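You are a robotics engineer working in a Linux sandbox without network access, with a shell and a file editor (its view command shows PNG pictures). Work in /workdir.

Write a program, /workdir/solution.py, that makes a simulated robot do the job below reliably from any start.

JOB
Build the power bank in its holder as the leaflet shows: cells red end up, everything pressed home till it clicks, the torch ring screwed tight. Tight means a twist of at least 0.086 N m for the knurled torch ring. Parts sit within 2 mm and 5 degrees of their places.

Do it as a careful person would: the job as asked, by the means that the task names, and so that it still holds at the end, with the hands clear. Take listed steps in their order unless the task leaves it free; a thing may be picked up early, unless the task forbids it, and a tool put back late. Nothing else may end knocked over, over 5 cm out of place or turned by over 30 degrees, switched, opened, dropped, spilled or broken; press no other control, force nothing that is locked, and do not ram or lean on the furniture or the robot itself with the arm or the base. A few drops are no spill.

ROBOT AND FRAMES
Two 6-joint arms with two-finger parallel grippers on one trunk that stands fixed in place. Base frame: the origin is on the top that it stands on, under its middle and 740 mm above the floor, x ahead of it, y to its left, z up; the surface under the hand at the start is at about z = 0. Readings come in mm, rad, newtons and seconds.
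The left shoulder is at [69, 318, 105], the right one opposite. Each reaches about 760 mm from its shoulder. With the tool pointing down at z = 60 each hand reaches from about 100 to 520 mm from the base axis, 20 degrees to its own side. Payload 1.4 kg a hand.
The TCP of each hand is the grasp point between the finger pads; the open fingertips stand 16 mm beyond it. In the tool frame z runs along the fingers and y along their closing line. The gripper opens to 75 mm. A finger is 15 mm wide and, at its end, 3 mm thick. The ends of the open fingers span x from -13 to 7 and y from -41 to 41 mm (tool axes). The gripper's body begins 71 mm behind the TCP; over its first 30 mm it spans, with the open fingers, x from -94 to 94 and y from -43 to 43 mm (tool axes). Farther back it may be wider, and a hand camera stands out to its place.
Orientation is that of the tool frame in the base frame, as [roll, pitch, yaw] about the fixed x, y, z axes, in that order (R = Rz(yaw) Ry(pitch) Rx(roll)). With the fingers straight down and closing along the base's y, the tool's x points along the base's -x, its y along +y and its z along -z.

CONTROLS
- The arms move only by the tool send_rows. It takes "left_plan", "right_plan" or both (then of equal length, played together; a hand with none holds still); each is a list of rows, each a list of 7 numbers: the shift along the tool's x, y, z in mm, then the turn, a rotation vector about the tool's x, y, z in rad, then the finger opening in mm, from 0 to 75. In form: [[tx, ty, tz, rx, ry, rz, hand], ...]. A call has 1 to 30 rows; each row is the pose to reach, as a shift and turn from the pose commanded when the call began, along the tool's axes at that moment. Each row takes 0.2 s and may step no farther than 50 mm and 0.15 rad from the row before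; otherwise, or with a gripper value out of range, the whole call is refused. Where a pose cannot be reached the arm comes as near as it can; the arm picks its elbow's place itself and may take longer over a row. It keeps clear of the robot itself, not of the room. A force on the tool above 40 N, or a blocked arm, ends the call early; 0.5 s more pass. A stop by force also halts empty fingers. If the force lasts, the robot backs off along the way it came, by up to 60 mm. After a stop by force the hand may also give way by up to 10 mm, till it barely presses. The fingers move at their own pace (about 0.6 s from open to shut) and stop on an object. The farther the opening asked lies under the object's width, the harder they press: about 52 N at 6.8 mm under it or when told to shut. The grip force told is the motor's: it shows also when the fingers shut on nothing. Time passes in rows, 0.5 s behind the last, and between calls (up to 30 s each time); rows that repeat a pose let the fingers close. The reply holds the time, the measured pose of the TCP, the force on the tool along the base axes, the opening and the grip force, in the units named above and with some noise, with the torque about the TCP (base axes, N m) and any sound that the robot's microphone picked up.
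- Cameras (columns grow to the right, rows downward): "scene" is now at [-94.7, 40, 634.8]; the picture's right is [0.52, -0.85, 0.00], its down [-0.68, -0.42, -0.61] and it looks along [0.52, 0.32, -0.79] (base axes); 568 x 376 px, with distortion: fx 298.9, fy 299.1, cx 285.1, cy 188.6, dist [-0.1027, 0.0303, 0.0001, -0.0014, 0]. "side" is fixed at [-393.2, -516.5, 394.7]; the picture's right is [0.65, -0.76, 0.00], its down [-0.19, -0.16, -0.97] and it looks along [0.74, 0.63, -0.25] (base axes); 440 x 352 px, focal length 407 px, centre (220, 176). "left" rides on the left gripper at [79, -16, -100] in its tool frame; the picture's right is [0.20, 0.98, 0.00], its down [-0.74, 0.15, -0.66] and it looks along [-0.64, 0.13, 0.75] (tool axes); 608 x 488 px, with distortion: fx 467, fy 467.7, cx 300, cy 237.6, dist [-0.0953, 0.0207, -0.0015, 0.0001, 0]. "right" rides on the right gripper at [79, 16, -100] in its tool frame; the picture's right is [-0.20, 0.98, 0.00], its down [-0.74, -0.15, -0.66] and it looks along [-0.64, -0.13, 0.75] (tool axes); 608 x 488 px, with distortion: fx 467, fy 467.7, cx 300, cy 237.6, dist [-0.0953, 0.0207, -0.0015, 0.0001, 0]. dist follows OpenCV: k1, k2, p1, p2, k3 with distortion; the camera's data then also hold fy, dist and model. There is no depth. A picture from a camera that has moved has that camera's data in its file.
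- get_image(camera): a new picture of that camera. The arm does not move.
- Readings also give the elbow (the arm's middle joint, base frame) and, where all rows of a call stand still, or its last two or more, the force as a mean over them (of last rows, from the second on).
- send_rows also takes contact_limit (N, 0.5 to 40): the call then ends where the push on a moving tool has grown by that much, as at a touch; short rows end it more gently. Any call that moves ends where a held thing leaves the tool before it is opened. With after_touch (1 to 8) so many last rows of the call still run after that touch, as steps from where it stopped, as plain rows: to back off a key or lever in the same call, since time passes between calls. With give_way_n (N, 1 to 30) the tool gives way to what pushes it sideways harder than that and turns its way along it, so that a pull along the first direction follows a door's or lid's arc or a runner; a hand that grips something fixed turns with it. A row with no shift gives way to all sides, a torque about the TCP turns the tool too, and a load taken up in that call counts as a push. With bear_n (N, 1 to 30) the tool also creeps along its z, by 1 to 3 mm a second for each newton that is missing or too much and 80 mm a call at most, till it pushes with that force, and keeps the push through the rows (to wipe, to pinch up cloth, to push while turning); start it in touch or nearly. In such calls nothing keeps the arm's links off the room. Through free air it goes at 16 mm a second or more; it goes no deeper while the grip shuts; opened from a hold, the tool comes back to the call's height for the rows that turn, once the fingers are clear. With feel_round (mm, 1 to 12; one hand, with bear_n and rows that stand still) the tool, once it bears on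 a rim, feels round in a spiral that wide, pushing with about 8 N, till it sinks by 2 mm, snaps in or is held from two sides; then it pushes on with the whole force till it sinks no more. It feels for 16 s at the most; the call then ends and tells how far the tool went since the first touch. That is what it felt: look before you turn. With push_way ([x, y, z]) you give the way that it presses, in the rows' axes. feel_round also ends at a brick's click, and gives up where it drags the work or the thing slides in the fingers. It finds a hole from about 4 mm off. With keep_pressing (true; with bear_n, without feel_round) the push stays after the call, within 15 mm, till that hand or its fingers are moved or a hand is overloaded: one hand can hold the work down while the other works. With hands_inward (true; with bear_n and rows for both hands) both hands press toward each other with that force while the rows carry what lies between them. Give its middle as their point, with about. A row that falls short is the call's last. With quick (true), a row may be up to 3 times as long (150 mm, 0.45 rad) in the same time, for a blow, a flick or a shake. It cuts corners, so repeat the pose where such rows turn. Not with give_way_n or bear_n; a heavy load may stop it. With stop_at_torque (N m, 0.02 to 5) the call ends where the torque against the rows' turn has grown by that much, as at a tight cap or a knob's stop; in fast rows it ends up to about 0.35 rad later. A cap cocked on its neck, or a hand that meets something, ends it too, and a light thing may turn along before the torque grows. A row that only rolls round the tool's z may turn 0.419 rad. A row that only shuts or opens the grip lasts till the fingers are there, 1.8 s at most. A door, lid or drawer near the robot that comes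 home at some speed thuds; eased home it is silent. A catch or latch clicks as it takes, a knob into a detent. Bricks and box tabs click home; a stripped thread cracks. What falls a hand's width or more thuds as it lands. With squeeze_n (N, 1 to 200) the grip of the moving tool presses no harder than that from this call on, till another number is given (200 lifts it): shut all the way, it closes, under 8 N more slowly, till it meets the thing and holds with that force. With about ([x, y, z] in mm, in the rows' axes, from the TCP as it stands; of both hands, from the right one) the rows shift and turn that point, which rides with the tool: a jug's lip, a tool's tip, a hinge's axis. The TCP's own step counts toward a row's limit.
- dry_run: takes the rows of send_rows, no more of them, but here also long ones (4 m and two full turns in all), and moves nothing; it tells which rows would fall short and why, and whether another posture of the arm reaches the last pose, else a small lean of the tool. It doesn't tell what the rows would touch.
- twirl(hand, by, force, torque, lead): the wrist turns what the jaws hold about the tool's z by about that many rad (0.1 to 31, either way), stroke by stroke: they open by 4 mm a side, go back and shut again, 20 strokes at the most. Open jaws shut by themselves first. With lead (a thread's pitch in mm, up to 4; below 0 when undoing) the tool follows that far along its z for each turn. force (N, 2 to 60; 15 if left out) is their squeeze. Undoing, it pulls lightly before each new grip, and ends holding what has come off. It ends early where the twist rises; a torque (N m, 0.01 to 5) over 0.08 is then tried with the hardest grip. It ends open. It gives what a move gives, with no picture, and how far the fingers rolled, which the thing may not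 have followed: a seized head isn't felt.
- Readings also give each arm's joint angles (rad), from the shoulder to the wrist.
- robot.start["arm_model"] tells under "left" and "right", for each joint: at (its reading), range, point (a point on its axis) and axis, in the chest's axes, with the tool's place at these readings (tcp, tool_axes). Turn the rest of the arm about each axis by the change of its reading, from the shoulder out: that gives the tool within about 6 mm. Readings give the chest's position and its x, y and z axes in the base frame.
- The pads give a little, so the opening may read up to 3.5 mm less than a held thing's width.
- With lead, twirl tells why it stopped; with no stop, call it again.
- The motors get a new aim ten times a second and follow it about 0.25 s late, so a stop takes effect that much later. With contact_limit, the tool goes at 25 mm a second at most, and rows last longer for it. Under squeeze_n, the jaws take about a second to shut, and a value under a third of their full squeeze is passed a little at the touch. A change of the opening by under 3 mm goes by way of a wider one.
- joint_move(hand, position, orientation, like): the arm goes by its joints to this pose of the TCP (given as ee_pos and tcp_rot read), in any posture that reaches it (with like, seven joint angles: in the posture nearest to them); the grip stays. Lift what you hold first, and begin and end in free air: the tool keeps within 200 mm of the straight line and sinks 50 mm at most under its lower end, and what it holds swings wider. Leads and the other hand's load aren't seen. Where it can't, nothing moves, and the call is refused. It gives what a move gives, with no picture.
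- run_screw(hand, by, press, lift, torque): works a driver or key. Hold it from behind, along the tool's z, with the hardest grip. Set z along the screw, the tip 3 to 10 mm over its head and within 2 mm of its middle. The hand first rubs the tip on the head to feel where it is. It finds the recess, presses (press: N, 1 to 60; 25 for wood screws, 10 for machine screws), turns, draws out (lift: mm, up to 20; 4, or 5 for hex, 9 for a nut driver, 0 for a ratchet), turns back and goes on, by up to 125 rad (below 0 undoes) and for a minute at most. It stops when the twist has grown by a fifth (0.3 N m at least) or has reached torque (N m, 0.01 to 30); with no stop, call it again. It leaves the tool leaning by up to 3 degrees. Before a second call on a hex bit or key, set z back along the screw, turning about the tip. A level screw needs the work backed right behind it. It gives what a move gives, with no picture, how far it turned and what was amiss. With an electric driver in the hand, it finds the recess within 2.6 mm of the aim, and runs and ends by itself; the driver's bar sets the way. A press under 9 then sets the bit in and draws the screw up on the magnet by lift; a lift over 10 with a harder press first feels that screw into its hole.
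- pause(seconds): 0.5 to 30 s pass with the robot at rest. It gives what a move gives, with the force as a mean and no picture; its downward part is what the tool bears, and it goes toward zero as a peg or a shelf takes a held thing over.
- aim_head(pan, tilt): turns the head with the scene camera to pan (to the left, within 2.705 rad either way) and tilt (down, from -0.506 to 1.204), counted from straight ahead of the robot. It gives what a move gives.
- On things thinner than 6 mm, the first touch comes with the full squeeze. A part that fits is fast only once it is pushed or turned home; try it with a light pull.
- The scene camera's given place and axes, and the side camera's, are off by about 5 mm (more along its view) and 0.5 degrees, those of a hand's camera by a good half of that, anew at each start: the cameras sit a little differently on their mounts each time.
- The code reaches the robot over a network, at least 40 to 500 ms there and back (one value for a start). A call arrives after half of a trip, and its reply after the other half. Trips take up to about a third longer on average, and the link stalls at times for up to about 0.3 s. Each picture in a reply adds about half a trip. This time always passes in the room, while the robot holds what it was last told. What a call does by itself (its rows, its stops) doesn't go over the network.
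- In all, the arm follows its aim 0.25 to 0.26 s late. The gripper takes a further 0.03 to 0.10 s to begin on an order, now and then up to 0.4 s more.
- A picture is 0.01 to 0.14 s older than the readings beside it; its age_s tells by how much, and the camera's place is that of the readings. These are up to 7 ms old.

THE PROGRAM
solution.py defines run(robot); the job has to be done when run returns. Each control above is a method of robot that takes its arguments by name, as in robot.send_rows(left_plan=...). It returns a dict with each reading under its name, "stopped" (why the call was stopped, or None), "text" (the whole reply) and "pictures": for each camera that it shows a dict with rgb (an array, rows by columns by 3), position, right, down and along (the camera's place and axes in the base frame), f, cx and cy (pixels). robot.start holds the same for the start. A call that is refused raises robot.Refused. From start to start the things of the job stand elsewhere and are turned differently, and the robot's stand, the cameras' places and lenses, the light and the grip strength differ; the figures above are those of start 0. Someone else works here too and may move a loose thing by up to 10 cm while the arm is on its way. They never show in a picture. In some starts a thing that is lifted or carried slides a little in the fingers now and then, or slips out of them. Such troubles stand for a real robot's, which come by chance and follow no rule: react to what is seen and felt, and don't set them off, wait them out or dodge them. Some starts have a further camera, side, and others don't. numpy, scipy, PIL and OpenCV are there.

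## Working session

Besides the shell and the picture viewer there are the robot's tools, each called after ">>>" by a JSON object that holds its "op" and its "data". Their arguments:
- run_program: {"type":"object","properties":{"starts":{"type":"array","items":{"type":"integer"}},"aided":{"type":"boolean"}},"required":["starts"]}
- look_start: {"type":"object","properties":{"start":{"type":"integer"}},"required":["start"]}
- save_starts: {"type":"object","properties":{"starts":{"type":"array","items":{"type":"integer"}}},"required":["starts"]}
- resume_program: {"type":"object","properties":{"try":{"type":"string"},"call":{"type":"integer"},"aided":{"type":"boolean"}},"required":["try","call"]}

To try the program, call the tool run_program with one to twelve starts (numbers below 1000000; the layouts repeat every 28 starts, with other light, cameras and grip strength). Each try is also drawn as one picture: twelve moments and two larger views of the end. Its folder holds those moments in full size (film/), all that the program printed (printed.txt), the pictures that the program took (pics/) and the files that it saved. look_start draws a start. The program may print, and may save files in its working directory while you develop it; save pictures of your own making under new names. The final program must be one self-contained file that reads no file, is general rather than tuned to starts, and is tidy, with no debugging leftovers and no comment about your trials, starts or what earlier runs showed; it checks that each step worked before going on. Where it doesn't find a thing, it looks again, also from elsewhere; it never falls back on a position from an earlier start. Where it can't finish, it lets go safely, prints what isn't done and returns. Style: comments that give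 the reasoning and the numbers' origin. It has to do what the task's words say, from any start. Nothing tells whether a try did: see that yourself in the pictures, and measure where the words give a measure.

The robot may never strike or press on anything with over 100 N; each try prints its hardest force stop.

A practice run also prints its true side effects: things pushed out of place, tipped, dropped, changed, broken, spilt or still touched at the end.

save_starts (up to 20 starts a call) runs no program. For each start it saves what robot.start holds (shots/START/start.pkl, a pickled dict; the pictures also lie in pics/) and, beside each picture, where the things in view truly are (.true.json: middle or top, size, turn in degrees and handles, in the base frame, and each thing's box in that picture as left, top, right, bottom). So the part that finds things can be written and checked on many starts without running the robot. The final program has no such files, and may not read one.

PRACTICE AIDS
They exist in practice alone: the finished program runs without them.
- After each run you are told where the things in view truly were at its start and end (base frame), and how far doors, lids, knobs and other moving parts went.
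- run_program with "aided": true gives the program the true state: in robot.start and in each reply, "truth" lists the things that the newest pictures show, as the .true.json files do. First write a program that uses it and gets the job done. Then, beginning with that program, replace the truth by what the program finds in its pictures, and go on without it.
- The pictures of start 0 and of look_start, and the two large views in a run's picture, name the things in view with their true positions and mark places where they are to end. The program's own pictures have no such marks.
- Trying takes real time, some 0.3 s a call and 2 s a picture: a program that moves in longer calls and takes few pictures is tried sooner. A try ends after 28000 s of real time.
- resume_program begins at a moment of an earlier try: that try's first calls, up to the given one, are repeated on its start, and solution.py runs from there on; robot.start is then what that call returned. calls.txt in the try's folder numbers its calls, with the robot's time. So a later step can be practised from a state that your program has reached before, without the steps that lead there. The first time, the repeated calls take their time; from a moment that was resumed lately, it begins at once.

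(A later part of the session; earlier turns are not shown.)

```bash
cd /workdir && cat src/10_kin.py src/20_cam.py
```

```text
import numpy as np
import cv2
from scipy.spatial.transform import Rotation

# ----------------------------------------------------------------------------
# Poses. A pose is a 4 x 4 matrix, in mm.
# ----------------------------------------------------------------------------
DEG = np.pi / 180


def shift(x=0.0, y=0.0, z=0.0):
    T = np.eye(4)
    T[:3, 3] = x, y, z
    return T


def turn(axis, angle):
    """A turn about x, y or z (axis 0, 1, 2)."""
    i, j = (axis + 1) % 3, (axis + 2) % 3
    T = np.eye(4)
    T[i, i] = T[j, j] = np.cos(angle)
    T[j, i] = np.sin(angle)
    T[i, j] = -T[j, i]
    return T


def from_vec(v):
    """The pose of a shift (first three numbers) and a rotation vector (last three)."""
    T = np.eye(4)
    T[:3, :3] = cv2.Rodrigues(np.array(v[3:6], float))[0]
    T[:3, 3] = v[:3]
    return T


def to_vec(T):
    return np.r_[T[:3, 3], Rotation.from_matrix(T[:3, :3]).as_rotvec()]


def inv(T):
    U = np.eye(4)
    U[:3, :3] = T[:3, :3].T
    U[:3, 3] = -T[:3, :3].T @ T[:3, 3]
    return U


def apply(T, points):
    return np.asarray(points, float) @ T[:3, :3].T + T[:3, 3]


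def flat(x, y, z=0.0, yaw=0.0):
    """The pose of a thing that lies level."""
    return shift(x, y, z) @ turn(2, yaw)


def yaw_of(T):
    return np.arctan2(T[1, 0], T[0, 0])


def tilt_of(T):
    return np.arccos(np.clip(abs(T[2, 2]), 0, 1))


def wrap(angle, period=2 * np.pi):
    return (angle + period / 2) % period - period / 2


DOWN = np.diag([-1.0, 1.0, -1.0, 1.0])  # the tool, fingers down and closing along y

# ----------------------------------------------------------------------------
# The arm. Link lengths and joint ranges are those of robot.start["arm_model"].
# Joint angles here count from the posture with the upper arm upright, the
# forearm level and the fingers down, with the same signs for both arms.
# ----------------------------------------------------------------------------
ARM_BASE = {"left": np.array([60.0, 300.0, 105.0]), "right": np.array([60.0, -300.0, 105.0])}
JOINT_AXIS = (2, 1, 1, 1, 0, 2)
LINKS = (shift(20, 0, 0), shift(0, 0, 264), shift(245, 0, 60), shift(0, 0, -74), np.eye(4),
         shift(-44, 0, -166.3) @ DOWN)
JOINT_LOW = np.array([-2.58, -1.535, -1.535, -3.106, -1.535, -2.059])
JOINT_HIGH = np.array([2.58, 2.059, 1.483, -0.035, 1.535, 2.059])


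def joint_frames(hand, q):
    """The frame behind each of the six joints, and last the tool's."""
    T = shift(*ARM_BASE[hand])
    frames = []
    for axis, angle, link in zip(JOINT_AXIS, q, LINKS):
        T = T @ turn(axis, angle)
        frames.append(T)
        T = T @ link
    return frames + [T]


def tool_at(hand, q):
    return joint_frames(hand, q)[-1]


def joints_for(hand, T):
    """The elbow-up joint angles for a tool pose, or None beyond the arm's length."""
    W = T @ inv(LINKS[5])
    p = W[:3, 3] - ARM_BASE[hand]
    q1 = np.arctan2(p[1], p[0])
    R = (turn(2, -q1) @ W)[:3, :3]
    pitch = np.arctan2(R[0, 2], R[2, 2])
    q5 = -np.arcsin(np.clip(R[1, 2], -1, 1))
    q6 = np.arctan2(R[1, 0], R[1, 1])
    r = np.hypot(p[0], p[1]) - 20 + 74 * np.sin(pitch)
    z = p[2] + 74 * np.cos(pitch)
    upper, fore = 264.0, np.hypot(245, 60)
    c = (r * r + z * z - upper ** 2 - fore ** 2) / (2 * upper * fore)
    if abs(c) > 0.985:
        return None
    elbow = np.arccos(c)
    q2 = np.arctan2(r, z) - np.arctan2(fore * np.sin(elbow), upper + fore * c)
    q3 = elbow - np.arctan2(245, 60)
    return np.array([q1, q2, q3, pitch - q2 - q3, q5, q6])


def joint_room(hand, T):
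    """How far (rad) the nearest joint is from its end at this tool pose; below 0 out of reach."""
    q = joints_for(hand, T)
    return -1.0 if q is None else min((q - JOINT_LOW).min(), (JOINT_HIGH - q).min())


def read_pose(reply, hand):
    T = shift(*reply[hand + "_ee_pos"])
    T[:3, :3] = Rotation.from_euler("xyz", reply[hand + "_tcp_rot"]).as_matrix()
    return T


def read_joints(reply, hand):
    a = reply[hand + "_joint angles"]
    s = 1 if hand == "left" else -1
    return np.array([-s * a[0], a[1], a[3] - np.pi / 2, a[4] - np.pi / 2, s * (a[5] - np.pi / 2), s * a[6]])


# ----------------------------------------------------------------------------
# Pictures, and fitting a thing's edges to them.
# ----------------------------------------------------------------------------
EDGE_NOISE = 0.6  # px; three times an edge point's scatter, as neighbouring points err alike


class Picture:
    """A picture with its lens. pose is the camera's pose in the base frame, as well as it is known."""

    def __init__(self, data):
        self.rgb = np.ascontiguousarray(data["rgb"])
        self.height, self.width = self.rgb.shape[:2]
        self.focal = np.array([data["f"], data.get("fy", data["f"])], float)
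        self.centre = np.array([data["cx"], data["cy"]], float)
        self.dist = np.array(data.get("dist", np.zeros(5)), float)
        self.pose = shift(*data["position"])
        axes = np.column_stack([data["right"], data["down"], data["along"]])
        self.pose[:3, :3] = Rotation.from_matrix(axes).as_matrix()
        self.smooth = cv2.GaussianBlur(self.rgb.astype(np.float32), (0, 0), 0.7)
        self.clear = np.ones((self.height, self.width), bool)  # False where the robot hides the room

    def project(self, P):
        """Pixels of points given in the camera's frame."""
        z = np.maximum(P[..., 2], 1.0)
        x, y = np.clip(P[..., 0] / z, -3, 3), np.clip(P[..., 1] / z, -3, 3)
        k1, k2, p1, p2, k3 = self.dist
        r2 = x * x + y * y
        g = 1 + r2 * (k1 + r2 * (k2 + r2 * k3))
        u = x * g + 2 * p1 * x * y + p2 * (r2 + 2 * x * x)
        v = y * g + p1 * (r2 + 2 * y * y) + 2 * p2 * x * y
        return np.stack([u, v], -1) * self.focal + self.centre

    def pixels(self, points):
        """Pixels of points given in the base frame."""
        return self.project(apply(inv(self.pose), points))

    def rays(self, uv):
        K = np.array([[self.focal[0], 0, self.centre[0]], [0, self.focal[1], self.centre[1]], [0, 0, 1]])
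        xy = cv2.undistortPoints(np.array(uv, float).reshape(-1, 1, 2), K, self.dist)[:, 0]
        return np.c_[xy, np.ones(len(xy))]

    def on_plane(self, uv, z):
        """Where the pixels' rays meet the level plane at height z."""
        d = self.rays(uv) @ self.pose[:3, :3].T
        return self.pose[:3, 3] + d * ((z - self.pose[2, 3]) / np.minimum(d[:, 2:], -1e-3))

    def sees(self, uv, margin=2):
        u, v = np.rint(uv[..., 0]).astype(int), np.rint(uv[..., 1]).astype(int)
        inside = (u >= margin) & (u < self.width - margin) & (v >= margin) & (v < self.height - margin)
        return inside & self.clear[np.clip(v, 0, self.height - 1), np.clip(u, 0, self.width - 1)]


def sample(image, uv):
    """The image's values at a two-dimensional array of pixels."""
    uv = uv.astype(np.float32)
    return cv2.remap(image, uv[..., 0], uv[..., 1], cv2.INTER_LINEAR, borderMode=cv2.BORDER_REPLICATE)


# An edge is an array with a row for each point on it: the point (3), the edge's way (3), a way that leads
# from its inner side to its outer (3), and weights (3) that sum the logarithms of red, green and blue
# to a value that falls by 1 or more from the inner side to the outer. Zero weights take any contrast.
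def line(a, b, out, colour, count):
    a, b = np.array(a, float), np.array(b, float)
    points = a + (np.arange(count)[:, None] + 0.5) / count * (b - a)
    return np.c_[points, np.tile(np.r_[(b - a) / np.linalg.norm(b - a), out, colour], (count, 1))]


def circle(x, y, z, radius, colour, count, middle=0.0, span=2 * np.pi):
    a = middle + span * ((np.arange(count) + 0.5) / count - 0.5)
    c, s, o = np.cos(a), np.sin(a), np.zeros(count)
    return np.c_[x + radius * c, y + radius * s, z + o, -s, c, o, c, s, o, np.tile(colour, (count, 1))]


def sides(length, width, corner):
    """A rectangle's four sides without the rounded corners: ends, outward way and a count of points."""
    for out, half, across, count in (((1, 0), length / 2, width / 2, 12), ((-1, 0), length / 2, width / 2, 12),
                                     ((0, 1), width / 2, length / 2, 24), ((0, -1), width / 2, length / 2, 24)):
        out = np.array(out, float)
        along = np.array([-out[1], out[0]]) * (across - corner)
        yield out * half - along, out * half + along, out, count


def box_outline(eye, length, width, low, high, corner, colour):
    """The outline of a box as the eye sees it: the foot of the near sides and the top of the far ones."""
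    edges = []
    for a, b, out, count in sides(length, width, corner):
        z = low if (eye[:2] - a) @ out > 0 else high
        if z is not None:
            edges.append(line((*a, z), (*b, z), (*out, 0), colour, count))
    return edges


def hidden(eye, points, low, high):
    """Which points the box from corner low to corner high hides from the eye."""
    d = points - eye
    d = np.where(abs(d) < 1e-9, 1e-9, d)
    a, b = (np.array(low) - eye) / d, (np.array(high) - eye) / d
    enter, leave = np.minimum(a, b).max(-1), np.maximum(a, b).min(-1)
    return (enter < leave) & (enter < 1) & (leave > 0)


def find_edges(picture, edges, T, reach):
    """Looks across each edge point, reach pixels either way. T takes the points to the camera's frame.

    Gives the points that were found, the picture's normal at each, the place along it where the
    edge lies, and the number of points in sight."""
    P = apply(T, edges[:, :3])
    uv = picture.project(P)
    way = picture.project(P + 0.2 * edges[:, 3:6] @ T[:3, :3].T) - uv
    out = picture.project(P + 0.2 * edges[:, 6:9] @ T[:3, :3].T) - uv
    normal = np.c_[-way[:, 1], way[:, 0]] / (np.linalg.norm(way, axis=1, keepdims=True) + 1e-9)
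    normal *= np.where((normal * out).sum(1) < 0, -1, 1)[:, None]
    seen = picture.sees(uv, 4) & (P[:, 2] > 30)
    edges, uv, normal = edges[seen], uv[seen], normal[seen]
    if not len(edges):
        return edges[:, :3], normal, np.zeros(0), 0
    steps = np.arange(-np.ceil(reach) - 2, np.ceil(reach) + 2.1, 0.5)
    across = uv[:, None] + steps[:, None] * normal[:, None]
    rgb = sample(picture.smooth, across)
    # The place of an edge comes from the plain values, as the lens blurs those evenly; its kind from the logarithms.
    slope = np.linalg.norm(rgb[:, 2:] - rgb[:, :-2], axis=2)
    before, here, after = slope[:, 2:-4], slope[:, 3:-3], slope[:, 4:-2]
    log = np.log(rgb + 12)
    fall = log[:, :-8] - log[:, 8:]
    score = np.where(edges[:, 9:].any(1)[:, None], (fall * edges[:, None, 9:]).sum(2), 3 * np.linalg.norm(fall, axis=2))
    at = steps[4:-4] + 0.25 * (after - before) / np.maximum(2 * here - before - after, 1e-3)
    good = (here >= before) & (here > after) & (here > 2) & (score > 0.3) & picture.sees(across[:, 4:-4])
    merit = np.where(good, np.minimum(score, 1.2) * here ** 0.25 * (1 - 0.5 * (steps[4:-4] / (reach + 1)) ** 2), 0)
    best = merit.argmax(1)
    found = good.any(1)
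    place = (uv * normal).sum(1) + at[np.arange(len(at)), best]
    return edges[found, :3], normal[found], place[found], len(edges)


class Fit:
    """A thing's pose in the camera's frame, as its edges in one picture give it.

    shape(eye) lists the edges; prior is the inverse covariance of the guess, in the thing's axes.
    info is the same for what the picture alone tells, share the part of the edge points in sight that fit."""

    def __init__(self, picture, shape, guess, prior, reaches=(8, 5, 3, 2), start=None):
        T = guess if start is None else start
        self.share, self.count, self.info, self.pull = 0.0, 0, np.zeros((6, 6)), np.zeros(6)
        for reach in reaches:
            points, normal, place, in_sight = find_edges(picture, shape(inv(T)[:3, 3]), T, reach)
            if len(points) < 6:
                self.share, self.count = 0.0, 0
                break
            for width in (reach, 0.7 * reach, 0.5 * reach, 0.5 * reach):
                P = apply(T, points)
                uv = picture.project(P)
                miss = place - (uv * normal).sum(1)
                # What a millimetre along each of the thing's axes does to the point, across its edge.
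                slope = np.stack([((picture.project(P + 0.01 * T[:3, k]) - uv) * normal).sum(1) * 100
                                  for k in range(3)], 1)
                J = np.c_[slope, np.cross(points, slope)]
                weight = np.clip(1 - (miss / (width + 0.3)) ** 2, 0, 1) ** 2 / EDGE_NOISE ** 2
                self.info, self.pull = (J.T * weight) @ J, J.T @ (weight * miss)
                step = np.linalg.solve(self.info + prior, self.pull + prior @ to_vec(inv(T) @ guess))
                self.pull = self.pull - self.info @ step
                T = T @ from_vec(step)
            fits = abs(miss) < 0.9
            self.count, self.share = int(fits.sum()), fits.sum() / in_sight
            self.points, self.normal, self.place = points[fits], normal[fits], place[fits]
        self.pose = T


def spread(*sigmas):
    """The inverse covariance for these standard deviations: three in mm, three in degrees."""
    return np.diag(1 / (np.array(sigmas) * [1, 1, 1, DEG, DEG, DEG]) ** 2)
```

```bash
cd /workdir && cat src/30_parts.py
```

```text
# ----------------------------------------------------------------------------
# The things. Each one's frame lies in the middle of its underside, with x along its length.
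# Sizes were measured in the hand cameras' pictures, with the cells' pitch of 21 mm as the scale.
# ----------------------------------------------------------------------------
ANY, BRIGHT = np.zeros(3), np.ones(3) / 3
BLUE, RED, GREEN = np.array([-1.0, 0, 1]), np.array([1.0, -1, 0]), np.array([-0.7, 1, -0.3])
GRID = [(21.0 * i, 10.5 * j) for j in (-1, 1) for i in range(-2, 3)]
HOLDER_TOP = 12.0


def rectangle(x, y, z, length, width, colour, count):
    return [line((*a + (x, y), z), (*b + (x, y), z), (*out, 0), colour, max(2, round(count * np.linalg.norm(b - a) / length)))
            for a, b, out, _ in sides(length, width, 0.8)]


def can_sides(eye, radius, low, high, colour, count):
    """The two lines along which the eye grazes an upright cylinder."""
    if np.hypot(*eye[:2]) < 1.5 * radius:
        return []
    toward, aside = np.arctan2(eye[1], eye[0]), np.arccos(radius / np.hypot(*eye[:2]))
    outs = [np.array([np.cos(a), np.sin(a), 0]) for a in (toward - aside, toward + aside)]
    return [line(radius * out + (0, 0, low), radius * out + (0, 0, high), out, colour, count) for out in outs]


def holder_edges(eye, p=(149.85, 80.08, 116.6, 53.8, 66.93, 29.97, 2.58, 1.8, 111.2, 48.2, 6.24)):
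    L, W, l, w, sx, sy, sz, sr, rl, rw, rz = p
    top = HOLDER_TOP
    edges = box_outline(eye, L, W, None, top, 6, 2 * BRIGHT + BLUE) + box_outline(eye, l, w, top, None, 4, -BRIGHT)
    for a, b, out, count in sides(rl, rw, 3):
        if (a - eye[:2]) @ out > 0.62 * (eye[2] - top):
            edges.append(line((*a, top + rz), (*b, top + rz), (*out, 0), -BRIGHT, count))
    for a, b, out, count in sides(l, w, 4):
        if 0 < (a - eye[:2]) @ out < 0.3 * (eye[2] - top):
            edges.append(line((*a, top), (*b, top), (*out, 0), -BRIGHT, count))
    return np.vstack(edges + [circle(i * sx, j * sy, top + sz, sr, -2 * BRIGHT, 10) for i in (-1, 1) for j in (-1, 1)])


def blue_edges(eye, p=(106.1, 43.15, 6)):
    return np.vstack(box_outline(eye, p[0], p[1], 0, 2, 2, 1.5 * BLUE) + [circle(x, y, 2, p[2], -1.5 * BLUE, 12) for x, y in GRID])


def grey_edges(eye, p=(106.8, 44, 9.3, 10)):
    holes = [circle(x, y, p[3], p[2], -4 * BRIGHT, 12, np.arctan2(y - eye[1], x - eye[0]), 3.0) for x, y in GRID]
    return np.vstack(box_outline(eye, p[0], p[1], 0, p[3], 2, ANY) + holes)


def orange_edges(eye, p=(106.8, 43.8, 4, 10)):
    return np.vstack(box_outline(eye, p[0], p[1], 0, p[3], 3, -1.5 * BLUE) + [circle(x, y, p[3], p[2], BLUE, 12) for x, y in GRID])


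def red_edges(eye, p=(99.6, 37.55, 92.35, 6.3, 10.5)):
    edges = box_outline(eye, p[0], p[1], 0, 2, 2, 1.5 * RED)
    return np.vstack(edges + [edge for y in (-p[4], p[4]) for edge in rectangle(0, y, 2, p[2], p[3], -1.5 * RED, 16)])


def board_edges(eye, p=(97.7, 35.7, 4.4, 6, 18, 9, 9, 7.5, 3.1, 40, 7, 14.5, 14)):
    L, W, lo, hi, cx, cy, cs, cz, led, ux, ul, uw, uz = p
    edges = box_outline(eye, L, W, lo, hi, 2, 2 * GREEN) + [circle(0, 0, hi + 0.5, led, BRIGHT, 12)]
    for s in (-1, 1):
        at = np.array([s * cx, s * cy, 0])
        edges += [edge + np.r_[at, np.zeros(9)] for edge in box_outline(eye - at, cs, cs, hi, cz, 1, -2 * GREEN)]
        edges[-4:] = [edge[1::len(edge) // 4] for edge in edges[-4:]]
    edges = np.vstack(edges)
    for s in (-1, 1):
        edges = edges[~hidden(eye, edges[:, :3], (s * ux - 4.5, -8, hi), (s * ux + 4.5, 8, uz + 1))]
    return edges


def sleeve_edges(eye, p=(114.7, 51.7, 80)):
    L, W, H = p
    edges = box_outline(eye, L, W, 0, H, 4, 1.5 * BLUE)
    for x in (-L / 2 + 2, L / 2 - 2):
        for y in (-W / 2 + 2, W / 2 - 2):
            if (eye[0] * np.sign(x) > L / 2) != (eye[1] * np.sign(y) > W / 2):
                upright = max(can_sides(eye - (x, y, 0), 2, 3, H - 3, 1.5 * BLUE, 16), key=lambda e: e[0, 6:8] @ np.sign([x, y]))
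                edges.append(upright + np.r_[x, y, np.zeros(10)])
    return np.vstack(edges)


def cover_edges(eye, p=(114.7, 51.7, 6, 9, 39.8, 8, 15.5, 10.4, 17)):
    L, W, lo, hi, ux, ul, uw, r, nz = p
    edges = box_outline(eye, L, W, lo, hi, 5, -BRIGHT)
    for x in (-ux, ux):
        edges += [edge for edge in rectangle(x, 0, hi, ul, uw, -3 * BRIGHT, 4) if (edge[0, :3] - eye) @ edge[0, 6:9] > 0.15 * eye[2]]
    return np.vstack(edges + [circle(0, 0, nz, r, -3 * BRIGHT, 32)])


def reflector_edges(eye, p=(10, 9, 10)):
    toward = np.arctan2(eye[1], eye[0])
    return np.vstack([circle(0, 0, p[2], p[0], ANY, 32), circle(0, 0, 0, p[0], ANY, 16, toward, 2.6)] + can_sides(eye, p[0], 1, 9, ANY, 4))


def ring_edges(eye, p=(15.7, 8.8, 12)):
    toward = np.arctan2(eye[1], eye[0])
    return np.vstack([circle(0, 0, p[2], p[0], 1.5 * RED, 24, toward + np.pi, 3.0), circle(0, 0, 0, p[0], 1.5 * RED, 20, toward, 2.4),
                      circle(0, 0, p[2], p[1], -1.5 * RED, 20, toward, 3.4)] + can_sides(eye, p[0], 1, p[2] - 1, 1.5 * RED, 4))


def cell_edges(eye, p=(8.83, 7.42, 64, 54.57, 62.22, 9.0), foot=False):
    """The white top and the red band. The glossy sides mirror the room, and the foot is only of use in the air."""
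    r, disc, top, low, high, rf = p
    toward = np.arctan2(eye[1], eye[0])
    edges = [circle(0, 0, top, disc, -2.5 * GREEN, 32)]
    if np.hypot(*eye[:2]) > r + 0.25 * (eye[2] - top):
        edges += [circle(0, 0, low, r, RED, 12, toward, 1.9), circle(0, 0, high, r, -RED, 12, toward, 2.0)]
    return np.vstack(edges + [circle(0, 0, 0, rf, 4 * GREEN, 24, toward, 2.6)] * foot)
```

```bash
cd /workdir && cat src/40_arm.py
```

```text
# ----------------------------------------------------------------------------
# The hand's camera, and how far the arm's readings are off.
# ----------------------------------------------------------------------------
# A finger's corners in the tool's frame, y counted from its pad, as measured in the hand's own pictures:
# from the root along the inner far edge to the tip, and back along the outer near edge.
FINGER = np.array([[-47.36, 2.01, -31.2], [-7.8, -0.45, 13.29], [4.5, 0.25, 16.6], [6.01, 2.61, 16.11],
                   [5.96, 7.53, -11.52], [6.13, 20.48, -42.95]])
FINGER_ROOT = np.array([[6, 23, -60], [-75, 2, -62], [-75, 23, -62]])
OPEN = 75.0


def nominal_mount(hand):
    s = 1 if hand == "left" else -1
    along, right = np.array([-0.6428, 0.1335 * s, 0.7543]), np.array([0.2033 * s, 0.979, 0])
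    X = shift(78.6, -16.3 * s, -100)
    X[:3, :3] = Rotation.from_matrix(np.c_[right, np.cross(along, right), along]).as_matrix()
    return X


def finger_edges(opening):
    edges = []
    for side in ((1, 1, 1), (1, -1, 1)):
        corners = (FINGER + (0, opening / 2, 0)) * side
        outs = np.array([(0, -1, 0), (0, -1, 0), (1, 0, 1), (0, 1, 0), (0, 1, 0)]) * side
        for a, b, out, count in zip(corners, corners[1:], outs, (24, 8, 2, 12, 16)):
            edges.append(line(0.9 * a + 0.1 * b, 0.1 * a + 0.9 * b, out, -2 * BRIGHT, count))
    return np.vstack(edges)


def blot(picture, points, grow):
    """Marks what a convex body (its corners, in the camera's frame) hides in the picture."""
    mask = np.zeros(picture.clear.shape, np.uint8)
    hull = cv2.convexHull(np.rint(np.clip(picture.project(points), -3000, 3000)).astype(np.int32))
    cv2.fillConvexPoly(mask, hull, 1)
    cv2.polylines(mask, [hull], True, 1, 2 * grow)
    picture.clear &= mask == 0


def twists(T):
    """How small shifts and turns along the axes of the frame T move the frame that T is given in."""
    R, p = T[:3, :3], T[:3, 3]
    J = np.zeros((6, 6))
    J[:3, :3] = J[3:, 3:] = R
    J[:3, 3:] = np.array([[0, -p[2], p[1]], [p[2], 0, -p[0]], [-p[1], p[0], 0]]) @ R
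    return J


class ArmModel:
    """Where the tool and its camera truly are at given joint readings."""

    # What each error is expected to be, in sixes: the base's pose, the joints' zeros, their scales,
    # the tool's pose on the wrist and the camera's pose on its mount.
    SIGMA = np.r_[1.5, 1.5, 1.5, 0.7 * DEG, 0.7 * DEG, 0.2 * DEG, [1.5 * DEG] * 6, 0.004, 0.015, 0.01, 0.01, 0.01, 0.002,
                  1.5, 1.5, 1.0, 0.3 * DEG, 0.3 * DEG, 1.5 * DEG, 1.6, 1.6, 3.0, [0.3 * DEG] * 3]
    PLAY = np.array([0.1, 0.07, 0.07, 0.1, 0.1, 0.07]) * DEG  # the gears' play, which the motors do not read

    def __init__(self, hand):
        self.hand, self.nominal = hand, nominal_mount(hand)
        self.set(np.zeros(len(self.SIGMA)))

    def set(self, errors):
        self.errors = errors
        foot = shift(*ARM_BASE[self.hand])
        self.base = foot @ from_vec(errors[:6]) @ inv(foot)
        self.zero, self.scale = errors[6:12], 1 + errors[12:18]
        self.wrist = from_vec(errors[18:24])
        self.mount = self.nominal @ from_vec(errors[24:])

    def tool(self, q):
        return self.base @ tool_at(self.hand, q * self.scale + self.zero) @ self.wrist

    def joints(self, T):
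        q = joints_for(self.hand, inv(self.base) @ T @ inv(self.wrist))
        return None if q is None else (q - self.zero) / self.scale

    def slopes(self, q, frame):
        """How the camera moves with each error, as shifts and turns in a given frame."""
        F = [inv(frame) @ self.base @ T for T in joint_frames(self.hand, q * self.scale + self.zero)]
        joints = np.column_stack([twists(T)[:, 3 + axis] for T, axis in zip(F, JOINT_AXIS)])
        return np.hstack([twists(inv(frame) @ shift(*ARM_BASE[self.hand])), joints, joints * q,
                          twists(F[6] @ self.wrist), twists(F[6] @ self.wrist @ self.mount)])

    def scatter(self, slopes):
        """The covariance of what the model cannot know of one pose."""
        J = slopes[:, 6:12] * self.PLAY
        return J @ J.T + np.linalg.inv(spread(0.15, 0.15, 0.15, 0.04, 0.04, 0.03))


class Calibration:
    """Finds the holder's pose and both arms' errors together, from all pictures of the holder and the fingers."""

    HOLDER_SIGMA = np.array([5.0, 5.0, 2 * DEG])  # how well the scene camera gives its x, y and yaw

    def __init__(self, models, holder):
        self.models, self.holder, self.first = models, holder, holder
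        self.holder_views, self.finger_views = [], []
        self.sigma = np.r_[self.HOLDER_SIGMA, ArmModel.SIGMA, ArmModel.SIGMA]
        self.covariance = np.diag(self.sigma ** 2)

    def columns(self, model):
        count = len(model.SIGMA)
        return np.r_[:3, 3 + count * self.models.index(model) + np.arange(count)]

    def expect(self, model, q):
        """The holder's pose in the camera's frame, how the unknowns move it, and its scatter."""
        slopes = model.slopes(q, self.holder)
        return inv(model.tool(q) @ model.mount) @ self.holder, np.c_[np.eye(6)[:, [0, 1, 5]], -slopes], model.scatter(slopes)

    def prior(self, model, q):
        pose, J, scatter = self.expect(model, q)
        k = self.columns(model)
        return pose, np.linalg.inv(scatter + J @ self.covariance[np.ix_(k, k)] @ J.T)

    def solve(self, rounds=2):
        for _ in range(rounds):
            moved = to_vec(inv(self.first) @ self.holder)[[0, 1, 5]]
            A = np.diag(self.sigma ** -2.0)
            b = -A @ np.concatenate([moved] + [model.errors for model in self.models])
            terms = [(self.columns(model), fit, *self.expect(model, q)) for model, q, fit in self.holder_views]
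            terms += [(self.columns(model)[-6:], fit, inv(model.mount), -twists(model.mount),
                       np.linalg.inv(spread(0.1, 0.1, 0.1, 0.3, 0.3, 0.3))) for model, fit in self.finger_views]
            for k, fit, pose, J, scatter in terms:
                miss = to_vec(inv(pose) @ fit.pose)
                soften = np.linalg.inv(np.eye(6) + fit.info @ scatter)
                info = soften @ fit.info
                trust = 1 / (1 + miss @ info @ miss / 40) if len(self.holder_views) > 6 else 1
                A[np.ix_(k, k)] += trust * J.T @ info @ J
                b[k] += trust * J.T @ (info @ miss + soften @ fit.pull)
            self.covariance = np.linalg.inv(A)
            step = self.covariance @ b
            self.holder = self.holder @ flat(step[0], step[1], 0, step[2])
            for model in self.models:
                model.set(model.errors + step[self.columns(model)[3:]])


# ----------------------------------------------------------------------------
# Moving one arm.
# ----------------------------------------------------------------------------
class Trouble(Exception):
    """A step did not go as planned."""


class Arm:
    # How far a joint's aim has to lie beyond it before friction lets it follow (measured by stepping to and fro).
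    STICK = np.array([0.48, 0.7, 0.6, 0.72, 0.68, 0.53]) * DEG
    BACKLASH = np.array([0.14, 0, 0, 0.07, 0.035, 0.05]) * DEG  # how far each link trails its motor, as the camera shows
    STIFFNESS = np.array([90, 90, 90, 10, 10, 10])  # N m per rad, measured by pressing on the holder

    def __init__(self, robot, hand):
        self.robot, self.hand = robot, hand
        self.model = ArmModel(hand)
        self.ways = np.zeros(6)  # the way each joint went last
        self.read(robot.start)
        self.aim, self.aim_known = self.q, False  # the joints of the commanded pose
        self.opening = OPEN
        self.lags = []  # of each free move: the joints, the way each went last, and how far it stayed behind its aim
        self.local = np.eye(4)  # what the last picture of the holder adds to the model

    def read(self, reply):
        self.reply = reply
        q = joints_for(self.hand, read_pose(reply, self.hand))
        told = read_joints(reply, self.hand)
        self.q = (q if q is not None and abs(q - told).max() < 0.05 else told) - self.ways * self.BACKLASH
        self.width = reply[self.hand + "_grip_width"]

    @property
    def pose(self):
        return self.local @ self.model.tool(self.q)

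    def friction(self, q):
        """For each joint near the posture q: the lead of its aim that makes up for its weight, and the lead that
        overcomes its friction. Fitted to the moves so far, near and recent ones counting most."""
        if not self.lags:
            return np.zeros(6), self.STICK
        at, way, lag = np.array(self.lags[-80:]).transpose(1, 0, 2)
        near = 0.02 + np.exp(-(((at - q) / [1.5, 0.25, 0.25, 0.3, 0.3, 0.6]) ** 2).sum(1) / 2)
        weight = (near * 0.96 ** np.arange(len(near))[::-1])[:, None] * abs(way)
        n, cross = weight.sum(0), (weight * way).sum(0)
        a, b = (weight * (lag - way * self.STICK)).sum(0), (weight * (way * lag - self.STICK)).sum(0)
        det = (n + 0.3) * (n + 1) - cross ** 2
        return (a * (n + 1) - b * cross) / det, self.STICK + (b * (n + 0.3) - a * cross) / det

    @property
    def rest(self):
        return self.friction(self.q)[0]

    def joints(self, T):
        q = self.model.joints(inv(self.local) @ T)
        if q is None or (q < JOINT_LOW).any() or (q > JOINT_HIGH).any():
            raise Trouble("a pose is out of reach")
        return q

    def send(self, aims, openings=None, **options):
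        """Plays joint aims, one a row. Gives the reason if the robot stopped."""
        openings = np.broadcast_to(self.opening if openings is None else openings, len(aims))
        for first in range(0, len(aims), 30):
            origin = inv(tool_at(self.hand, self.aim))
            rows = [[*to_vec(origin @ tool_at(self.hand, q)).tolist(), float(opening)]
                    for q, opening in zip(aims[first:first + 30], openings[first:first + 30])]
            self.read(self.robot.send_rows(**{self.hand + "_plan": rows}, **options))
            self.aim, self.opening = aims[first + len(rows) - 1], rows[-1][6]
            stopped = self.reply["stopped"] or next((key for key in self.reply if "out of reach" in key), None)
            if stopped or "bear_n" in options:
                self.aim, self.aim_known = self.q, False
                return stopped
        return None

    def steps(self, a, path, pace=1.0):
        """Splits a path of joint angles into rows; at pace 1 they keep under the limits of 50 mm and 0.15 rad
        by what the friction's lead may add."""
        rows = []
        for b in path:
            poses = [tool_at(self.hand, a + (b - a) * t) for t in np.linspace(0, 1, 7)]
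            moves = np.array([to_vec(inv(T) @ U) for T, U in zip(poses, poses[1:])])
            longest = max(np.linalg.norm(moves[:, :3], axis=1).max() / 44, np.linalg.norm(moves[:, 3:], axis=1).max() / 0.135)
            count = int(6 * longest / pace) + 1
            rows += [a + (b - a) * i / count for i in range(1, count + 1)]
            a = b
        return rows

    def follow(self, path, pace=1.0, opening=None, free=True, **options):
        """Moves through a list of joint readings, each joint's aim leading it by what its friction takes.
        free says that the tool touches nothing, so that the friction can be learnt from the move."""
        rows = np.array(self.steps(self.q, path, pace))
        moves = np.diff(np.vstack([self.q, rows]), axis=0)
        ways = np.sign(moves) * (abs(moves) > 1e-4)
        rest, stick = self.friction(rows[-1])
        aims = list(rows + rest + ways * stick)
        if abs(moves[-1]).max() > 0.03:  # ease out, lest the arm overshoot
            aims.insert(-1, aims[-1] - 0.25 * moves[-1])
        if len(aims) == 1:  # the robot ignores steps under a millimetre, so take a run-up within the friction
            aims.insert(0, self.q + rest - 0.5 * ways[0] * stick)
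        last = aims[-1]
        aims += [last] * 3 + [rows[-1] + rest - 0.2 * ways[-1] * stick]  # wait for the arm, then slacken so that it cannot creep
        for way in ways:
            self.ways = np.where(way, way, self.ways)
        stopped = self.send(self.steps(self.aim, np.where(ways.any(0), aims, self.aim), 1.09), opening, **options)
        if stopped:
            raise Trouble("the arm was stopped: " + str(stopped))
        if free:
            self.lags.append((self.q, ways[-1], last - np.clip(self.q, rows[-1] - 0.6 * DEG, rows[-1] + 0.6 * DEG)))
        LOG[-1][3]['follow'] = (rows[-1], self.q, moves[-1], last - rows[-1], self.hand, free)

    def learn_aim(self):
        """Rows count from the commanded pose, which is not told; a joint_move to where the tool is sets it."""
        T = tool_at(self.hand, self.q + self.rest)
        self.aim, self.aim_known = self.q + self.rest, True
        self.read(self.robot.joint_move(hand=self.hand, position=T[:3, 3].tolist(),
                                        orientation=Rotation.from_matrix(T[:3, :3]).as_euler("xyz").tolist(),
                                        like=list(self.reply[self.hand + "_joint angles"])))

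    def straight(self, *poses, **options):
        """Moves along straight lines through these true poses."""
        path, T = [], self.pose
        for U in poses:
            v = to_vec(inv(T) @ U)
            count = int(np.linalg.norm(v[:3]) / 20) + 1
            path += [self.joints(T @ from_vec(v * i / count)) for i in range(1, count + 1)]
            T = U
        self.follow(path, **options)

    def above(self, T, height):
        """The joints from which the shoulder alone lowers the tool by that height to the pose T."""
        return self.joints(T) - np.eye(6)[1] * height / (np.hypot(*(T[:2, 3] - ARM_BASE[self.hand][:2])) - 20)

    def need(self, point, goal):
        """What the shoulder and the wrist's joints must do to bring a frame that rides on the tool to goal (place and yaw),
        and how far off it lands (x, y, yaw) by the shoulder alone."""
        q, free, kept = self.q.copy(), [1, 3, 4, 5], [0, 1, 2, 5]
        for _ in range(3):
            at = self.model.tool(q) @ point
            J = self.model.slopes(q, at)[kept, 6:12]
            q[free] += np.linalg.solve(J[:, free], to_vec(inv(self.local @ at) @ goal)[kept])
        return q - self.q, (J[:, 3:] @ (q - self.q)[3:])[[0, 1, 3]]

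    def nudge(self, need, **options):
        """Moves some joints a little, while friction holds the others still."""
        before = self.q
        self.follow([self.q + need], 0.12, **options)
        log("nudge", need / DEG, (self.q - before) / DEG)

    def line_up(self, point, goal, within=0.3, yaw_within=0.25 * DEG):
        """Trims the wrist till the shoulder alone would bring the point to its goal. Tells whether it had to move."""
        for tries in range(6):
            need, off = self.need(point, goal)
            if np.hypot(*off[:2]) < within and abs(off[2]) < yaw_within:
                break
            self.nudge(np.where(abs(need) > [9, 9, 9, within / 450, within / 320, 0.7 * yaw_within], need, 0))
        log("lined", tries, off * [1, 1, 57.3])
        return tries > 0

    def lower(self, point, goal, within=0.4, tries=2, **options):
        """Lowers the point to its goal's height by the shoulder alone, which keeps it on a known arc."""
        for _ in range(tries):
            self.nudge(self.need(point, goal)[0] * np.eye(6)[1], **options)
            if abs((self.pose @ point)[2, 3] - goal[2, 3]) < within:
                break

    def push(self, force, point, travel, rows=5):
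        """Presses straight down with a point of the tool, which is expected to sink by travel, and eases off to 2 N.
        Each joint's aim is set beyond it by just what gives its share of the force, so that the soft wrist
        neither folds nor shoves sideways."""
        end = self.joints(shift(z=-travel) @ self.pose)
        per_newton = -self.model.slopes(end, shift(*(self.model.tool(end) @ point)[:3, 3]))[2, 6:12] / 1000 / self.STIFFNESS
        aims = [self.q + t * (end - self.q + force * per_newton) for t in np.arange(1, rows + 1) / rows]
        aims += [end + f * per_newton for f in (force, force, force, force / 2, 2)]
        return self.send(self.steps(self.aim, aims + self.rest))

    def grip(self, opening, **options):
        return self.send([self.aim], opening, **options)

    def look(self):
        """A picture of the hand's camera, placed by the model, with the fingers masked."""
        picture = Picture(self.robot.get_image(camera=self.hand)["pictures"][self.hand])
        picture.pose = self.pose @ self.model.mount
        picture.clear[405:] = False  # the gripper's rails
        for side in ((1, 1, 1), (1, -1, 1)):
            corners = (np.vstack([FINGER, FINGER_ROOT]) + (0, self.width / 2, 0)) * side
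            for piece in ([0, 1, 2, 3, 4], [0, 4, 5, 6, 7, 8]):
                blot(picture, apply(inv(self.model.mount), corners[piece]), 4)
        return picture
```

```bash
cd /workdir && cat dev/base.py dev/ex.py dev/e2.py; cat mk.sh lg.sh show.py
```

```text
import pickle,os,time,traceback
np.set_printoptions(precision=2,suppress=True,linewidth=200)
LOG=[];TAG=['']
def log(*a):
    with open('log.txt','a') as f: print(*a,file=f)
def vec(T): return to_vec(T)*[1,1,1,1/DEG,1/DEG,1/DEG]
class Rec:
    def __init__(s,robot,n0=0): s.r=robot;s.start=robot.start;s.Refused=robot.Refused;s.n=n0;s.truth={}
    def __getattr__(s,n):
        def f(**k):
            r=getattr(s.r,n)(**k);s.n+=1
            LOG.append((s.n,n,k,{a:b for a,b in r.items() if a not in('pictures','text')},TAG[0]))
            ex={a:b for a,b in r.items() if not a.startswith(('left_','right_','chest','head')) and a not in('pictures','text','truth','clock','taken') and 'joints allow' not in a and b}
            if ex: log('   #',s.n,n,ex)
            return r
        return f
VIEWS=[]
def keep(arm,p,tag,**k):
    VIEWS.append(dict(tag=tag,n=arm.robot.n,rgb=p.rgb,focal=p.focal,centre=p.centre,dist=p.dist,pose=p.pose,clear=np.packbits(p.clear),q=arm.q,width=arm.width,hand=arm.hand,mount=arm.model.mount,**k))
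def run(robot):
    import sys,types
    m=types.ModuleType('sol');m.__dict__.update(globals());sys.modules['sol']=m
    for v in list(globals().values()):
        if isinstance(v,(type,types.FunctionType)) and v.__module__==__name__: v.__module__='sol'
    try: main(robot)
    except Exception: traceback.print_exc(); print(traceback.format_exc()[-600:])
    finally: pickle.dump((LOG,VIEWS),open('log.pkl','wb'))
def brute(p,shape,O,R=16,st=8,pr=None,yaws=(0,)):
    best=None
    for dx in np.arange(-R,R+1,st):
      for dy in np.arange(-R,R+1,st):
       for a in yaws:
        f=Fit(p,shape,inv(p.pose)@O@flat(dx,dy,0,a*DEG),spread(10,10,8,3,3,4) if pr is None else pr,(14,8,5,3,2))
        if best is None or f.count>best.count:best=f
    return best
def view_pose(h,P,yaw,pitch,roll,d):
    b=np.arctan2(P[1]-ARM_BASE[h][1],P[0]-60)
    R=turn(2,b)@turn(1,-pitch*DEG)@turn(0,roll*DEG)@turn(2,yaw*DEG)@DOWN
    s=1 if h=='left' else -1
    pt=np.array([79,-16*s,-100])+d*np.array([-0.46,0.1*s,0.88])
    return shift(*(np.array(P)-R[:3,:3]@pt))@R
def hop(arm,T,z=125,opening=None,pace=1):
    path=[]
    for U in(arm.pose,T):
        zz=z
        while U[2,3]<zz and joint_room(arm.hand,shift(z=zz-U[2,3])@U)<0.06: zz-=5
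        n=int(max(zz-U[2,3],0)//30)+1
        path.append([shift(z=max(zz-U[2,3],0)*i/n)@U for i in range(1,n+1)])
    arm.local=np.eye(4)
    arm.follow([arm.joints(U) for U in path[0]+path[1][::-1]+[T]],pace,opening)
def calibrate(arm,cal):
    for i,v in enumerate(((0,0,0,260),(-90,0,0,250),(-50,15,10,240),(0,0,-15,200),(50,-15,0,230),(100,10,10,240),(80,0,0,190))):
        T=view_pose(arm.hand,cal.holder[:3,3]+[0,0,12],*v)
        if joint_room(arm.hand,T)<0.06: log('skip',v);continue
        hop(arm,T);p=arm.look()
        c=p.clear;p.clear=np.ones_like(c)
        f=Fit(p,lambda e:finger_edges(OPEN),inv(arm.model.mount),twists(inv(arm.model.mount)).T@spread(2,2,3,.3,.3,.3)@twists(inv(arm.model.mount)),(20,16,12,8,5,3,2) if i==0 else (5,3,2))
        p.clear=c;cal.finger_views.append((arm.model,f));fs=f.share
        g,pr=cal.prior(arm.model,arm.q)
        f=brute(p,holder_edges,cal.holder,24 if i==0 else 8,8,pr/4)
        cal.holder_views.append((arm.model,arm.q,f));cal.solve(3);keep(arm,p,'holder',fit=f.pose)
        log('cal',v,round(fs,2),round(f.share,2),vec(inv(g)@f.pose))
    log('errors',(arm.model.errors/arm.model.SIGMA).reshape(-1,6),vec(cal.holder))
def save(name,*state):
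    arms=state[0];r=arms['left'].robot
    for a in arms.values():a.robot=None
    pickle.dump((r.n,state),open(name+'.pkl','wb'));log('saved',name,r.n)
    for a in arms.values():a.robot=r
def load(robot,path):
    n,state=pickle.load(open('/workdir/runs/'+path+'.pkl','rb'));r=Rec(robot,n)
    for a in state[0].values():a.robot=r;a.__dict__.setdefault('ways',np.zeros(6))
    return state
TIP=16.6
def truth(robot,name):
    return [t for t in robot.start['truth'] if t['name']==name]
def last_truth(names):
    for l in LOG[::-1]:
        if l[1]=='get_image': return [(t['name'][:6],t['centre'],t['yaw'],t['tilt']) for t in l[3].get('truth',[]) if t['name'].startswith(names) and abs(t['centre'][0]-320)<50 and abs(t['centre'][1]-330)<70]
def see(arm,sh,O,tag,R=0):
    p=arm.look();f=brute(p,sh,O,R,4,spread(8,8,3,1.,1.,3));keep(arm,p,tag,fit=f.pose);log('see',tag,round(f.share,2),vec(p.pose@f.pose));return p.pose@f.pose
def pick(arm,n,O,tipz,width,yaw=None,hover=12,sq=200,gx=0,pitch=0):
    sh=globals()[n+'_edges'];G=shift(gx,0,tipz)@turn(1,-pitch*DEG)@shift(z=TIP)@DOWN
    def fix(O): return O if yaw is None else flat(*O[:3,3],yaw)
    if yaw is None: O=max((O,O@turn(2,np.pi)),key=lambda U:joint_room(arm.hand,U@G))
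    O=fix(O)
    hop(arm,shift(z=45)@O@G@shift(15),opening=min(75,width+22));O=fix(see(arm,sh,O,n,8))
    arm.follow([arm.above(O@G,hover)],.5);O=fix(see(arm,sh,O,n))
    pt=shift(z=TIP);arm.line_up(pt,O@G@pt,1.2,2*DEG);arm.lower(pt,O@G@pt,.8)
    log('at',vec(inv(O@G)@arm.pose))
    arm.grip(0,squeeze_n=sq);log('width',arm.width,arm.reply['left_finger_force'])
    arm.straight(shift(z=40)@arm.pose,pace=.4)
    return inhand(arm,n,inv(G))
def inhand(arm,n,held,p=None):
    if p is None:p=arm.look()
    A=twists(shift(z=-12)@held);pr=A.T@spread(3,.3,2,1.5,2,.5)@A
    sh=globals()[n+'_edges'] if n!='cell' else lambda e:cell_edges(e,foot=True)
    f=max((Fit(p,sh,inv(arm.model.mount)@held,pr,r) for r in((4,3,2),(14,8,5,3,2))),key=lambda f:f.count);keep(arm,p,'held'+n,fit=f.pose)
    new=arm.model.mount@f.pose;log('held',round(f.share,2),vec(inv(held)@new),arm.width);return new if f.share>.75 else held
def box(L,W,H): return np.array([(x*L/2,y*W/2,z) for x in(-1,1) for y in(-1,1) for z in(0,H)])
def holderfix(arm,cal,p=None,held=None,size=None,stack=0):
    if p is None:p=arm.look()
    c=p.clear.copy()
    if held is not None: blot(p,apply(inv(arm.model.mount)@held,box(*size)),4)
    g,pr=cal.prior(arm.model,arm.q)
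    if stack: blot(p,apply(g@shift(z=18),box(107,44,stack-18)),3)
    f=Fit(p,holder_edges,g,pr/4,(10,6,4,3,2));keep(arm,p,'holder',fit=f.pose);p.clear=c
    if f.share>.6 and f.count>25: cal.holder_views.append((arm.model,arm.q,f));cal.solve(1)
    arm.local=cal.holder@inv(arm.model.tool(arm.q)@arm.model.mount@f.pose);p.pose=arm.pose@arm.model.mount
    log('holder',round(f.share,2),f.count,vec(inv(g)@f.pose),'sd',np.sqrt(np.diag(np.linalg.inv(f.info+pr)))*[1,1,1,57,57,57]);return p
def hover(arm,cal,n,held,size,rel,h=6,stack=0,z=125,yw=.25):
    hop(arm,shift(z=20)@cal.holder@rel@inv(held),z)
    arm.follow([arm.above(cal.holder@rel@inv(held),h)],.3)
    for k in range(2):
        p=holderfix(arm,cal,None,held,size,stack);held=inhand(arm,n,held,p)
        if not arm.line_up(held,cal.holder@rel,.4+.1*k,yw*DEG):break
    return held
def check(arm,cal,n,rel,stack=0):
    p=holderfix(arm,cal,stack=stack);best=None
    for dz in(0,4,8):
        f=Fit(p,globals()[n+'_edges'],inv(p.pose)@cal.holder@rel@shift(z=dz),spread(2,2,6,5,5,2),(14,8,5,3,2))
        if best is None or f.count>best.count:best=f
    f=best;keep(arm,p,'check'+n,fit=f.pose);log('check',n,round(f.share,2),vec(inv(cal.holder)@p.pose@f.pose),last_truth(n if n!='cell' else 'lith'))
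def state(arm,cal,pt,tag=''):
    r=arm.reply;log(tag,vec(inv(cal.holder)@arm.pose@pt),'lag',(arm.aim-arm.q)/DEG,'F',r.get('left_mean force',r['left_ft_force']),r['left_wrist_torque'],arm.width)
def press(arm,cal,x,y,z,seat,F=20,yaw=0,opening=0):
    pt=shift(2,0,TIP);goal=lambda dz=0:cal.holder@flat(x,y,z+dz,yaw)@DOWN
    arm.follow([arm.above(goal()@inv(pt),5)],.4,opening=opening)
    arm.line_up(pt,goal(),1.5,3*DEG);arm.lower(pt,goal(-1.5),tries=1,free=False);state(arm,cal,pt,'touch')
    arm.push(F,pt,(arm.pose@pt)[2,3]-seat);state(arm,cal,pt,'eased')
def tops(arm,cal):
    hop(arm,cal.holder@shift(z=125)@DOWN@shift(22),0,opening=75);p=holderfix(arm,cal,stack=78);out=[]
    for x,y in GRID:
        f=max((Fit(p,lambda e:cell_edges(e)[:32]-np.eye(12)[2]*64,inv(p.pose)@cal.holder@shift(x,y,77),spread(5,5,.1,3,3,1),(12,6,3,2),inv(p.pose)@cal.holder@shift(x+a,y+b,77)) for a,b in((0,0),(0,5*np.sign(y)),(4,0),(-4,0))),key=lambda f:f.count)
        out.append(np.r_[(inv(cal.holder)@p.pose@f.pose)[:2,3]-(x,y),f.share])
    keep(arm,p,'tops');log('tops\n',np.array(out).T.round(1),[t[3] for t in last_truth('lith')]);return np.array(out)
def insert(arm,cal,n,held,size,entry,depth,stack,z=140,offs=((0,0),(1.3,0),(-1.3,0),(0,1.3),(0,-1.3))):
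    for k,o in enumerate(offs):
        held=hover(arm,cal,n,held,size,shift(*o,entry),stack=stack,z=z if k==0 else 0,yw=.4 if size[0]>50 else 3)
        arm.lower(held,cal.holder@shift(*o,entry-depth),tries=1,free=False);state(arm,cal,held,'low')
        if (arm.pose@held)[2,3]>entry-depth*.6: arm.push(4,shift(z=TIP),1);state(arm,cal,held,'low')
        p=holderfix(arm,cal,None,held,size,stack);held=inhand(arm,n,held,p);state(arm,cal,held,'low')
        if (arm.pose@held)[2,3]<entry-1.3: break
        log('MISSED')
    return held
def after(arm,cal,n,z,stack,w):
    arm.grip(w);arm.straight(shift(z=30)@arm.pose,shift(z=32)@arm.pose@shift(20));check(arm,cal,n,shift(z=z),stack)
def main(robot):
    arms,cal,held=load(robot,'013_start0/s3');arm=arms['left'];arm.lags=[];pt=shift(z=TIP)
    C=[(406,355,0),(266,230,0),(259,136,4),(361,174,4)]
    for i,c in zip((9,5,4,0),C):
        x,y=GRID[i];log('=== cell',i)
        held=pick(arm,'cell',flat(*c),58,18,yaw=np.arctan2(c[1]-300,c[0]-60)+60*DEG,hover=14)
        held=insert(arm,cal,'cell',held,(18,18,65),23,3.5,23,160,[(x,y),(x+1,y),(x-1,y)])
        z=(arm.pose@held)[2,3]+64
        arm.grip(24);arm.straight(shift(z=16)@arm.pose)
        press(arm,cal,x,y,z,77.5,16)
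        arm.straight(shift(z=25)@arm.pose,opening=40)
    tops(arm,cal);log('=== orange')
    held=pick(arm,'orange',flat(154,133,0,58*DEG),2,44)
    held=insert(arm,cal,'orange',held,(107,44,10),77.5,4,78)
    for F in(6,12,22): arm.push(F,pt,2);state(arm,cal,held,'eased')
    after(arm,cal,'orange',69,80,52);log('=== red')
    held=pick(arm,'red',flat(455,547,14,-87*DEG),-2,38)
    held=insert(arm,cal,'red',held,(100,38,2),84.5,3,80,offs=[(0,0),(1,0),(-1,0)])
    after(arm,cal,'red',79,82,46)
    press(arm,cal,0,0,84,81,15);after(arm,cal,'red',79,82,75);log('=== board')
    held=pick(arm,'board',flat(200,478,0,143*DEG),2,36)
    held=insert(arm,cal,'board',held,(98,36,8),84.5,3,82,offs=[(0,0),(1,0),(-1,0)])
    for F in(6,12,22): arm.push(F,pt,1);state(arm,cal,held,'eased')
    after(arm,cal,'board',81,88,44);log('=== sleeve')
    O=flat(497,50,0,78*DEG);G=shift(0,0,45)@turn(0,-10*DEG)@shift(z=TIP)@DOWN
    log(joint_room('left',O@G),joint_room('left',shift(z=45)@O@G))
    hop(arm,flat(400,130,150,78*DEG)@DOWN,150,opening=75);arm.follow([arm.joints(shift(z=45)@O@G)],.5);O=see(arm,sleeve_edges,O,'sleeve',4)
    arm.straight(shift(z=40)@O@G,O@G,pace=.3);arm.grip(0);arm.straight(shift(z=40)@arm.pose,pace=.3);held=inhand(arm,'sleeve',inv(shift(0,0,45+TIP)@DOWN))
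    arm.follow([arm.joints(shift(-20,10,85)@O@G@turn(0,-5*DEG)),arm.joints(cal.holder@shift(z=107)@inv(held))],.5)
    for k in range(2):
        p=holderfix(arm,cal,None,held,(115,52,80),95);held=inhand(arm,'sleeve',held,p);arm.line_up(held,cal.holder@shift(z=100),.5,.5*DEG)
    for z in(84,74,50,24,15):
        arm.straight(cal.holder@shift(z=z)@inv(held),pace=.15,free=False);state(arm,cal,held,'low')
        p=holderfix(arm,cal,None,held,(115,52,80),95);held=inhand(arm,'sleeve',held,p)
        if z==84: arm.line_up(held,cal.holder@shift(z=79),.5,.5*DEG)
    for F in(6,12,22,30): arm.push(F,pt,1);state(arm,cal,held,'eased')
    arm.grip(66);arm.straight(shift(z=45)@arm.pose);after(arm,cal,'sleeve',12,92,75);log('=== cover')
    held=pick(arm,'cover',flat(502,405,0,18.5*DEG),4,52)
    held=insert(arm,cal,'cover',held,(115,52,10),92,3,92,offs=[(0,0),(1,0),(-1,0)])
    for F in(6,12,22,30): arm.push(F,pt,1);state(arm,cal,held,'eased')
    after(arm,cal,'cover',86,95,62);log('=== reflector')
    held=pick(arm,'reflector',flat(552,166),4.5,20,yaw=-15*DEG,pitch=18)
    held=insert(arm,cal,'reflector',held,(20,20,10),103,4,95)
    after(arm,cal,'reflector',94,95,28)
    press(arm,cal,0,0,108,104,12,opening=14);after(arm,cal,'reflector',94,95,60);log('=== ring')
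    held=pick(arm,'ring',flat(501,304),3,31,yaw=70*DEG)
    held=insert(arm,cal,'ring',held,(32,32,12),103,4,95,offs=[(0,0)])
    arm.push(5,pt,1);state(arm,cal,held,'eased');keep(arm,arm.look(),'pre')
    for k in range(2):
        r=arm.robot.twirl(hand='left',by=14,force=15,torque=0.14,lead=2);log('#',r['text'][:500].replace('\n',' | '));arm.read(r);state(arm,cal,held,'eased');keep(arm,arm.look(),'post')
#!/bin/bash
cat src/*.py dev/base.py "$@" > solution.py
#!/bin/bash
grep -E "$2" runs/$1*/log.txt | sed -E 's/lag \[[^]]*\]//; s/ sd .*//; s/\] \[[^]]*\] ([0-9.]+)$/] \1/; s/ +/ /g; s/send_rows //' | cut -c1-${3:-110}
from off import *
import sys
run=sys.argv[1];P=pics(run);sel=eval(sys.argv[2]);size=int(sys.argv[3]) if len(sys.argv)>3 else 500
ims=[];lab=[]
for i in sel:
    p=P[i];n=p.v['tag'].replace('held','').replace('check','');lab.append(f"{i%len(P)} {p.v['tag']} #{p.v['n']}")
    ims.append(draw(p,globals()[n+'_edges'],p.v['fit'],None,size=size,crop=False) if 'fit' in p.v else cv2.resize(p.rgb[::-1,::-1,::-1],None,fx=size/608,fy=size/608))
mont(ims,'v/a.png',min(3,len(ims)),1,lab)
```

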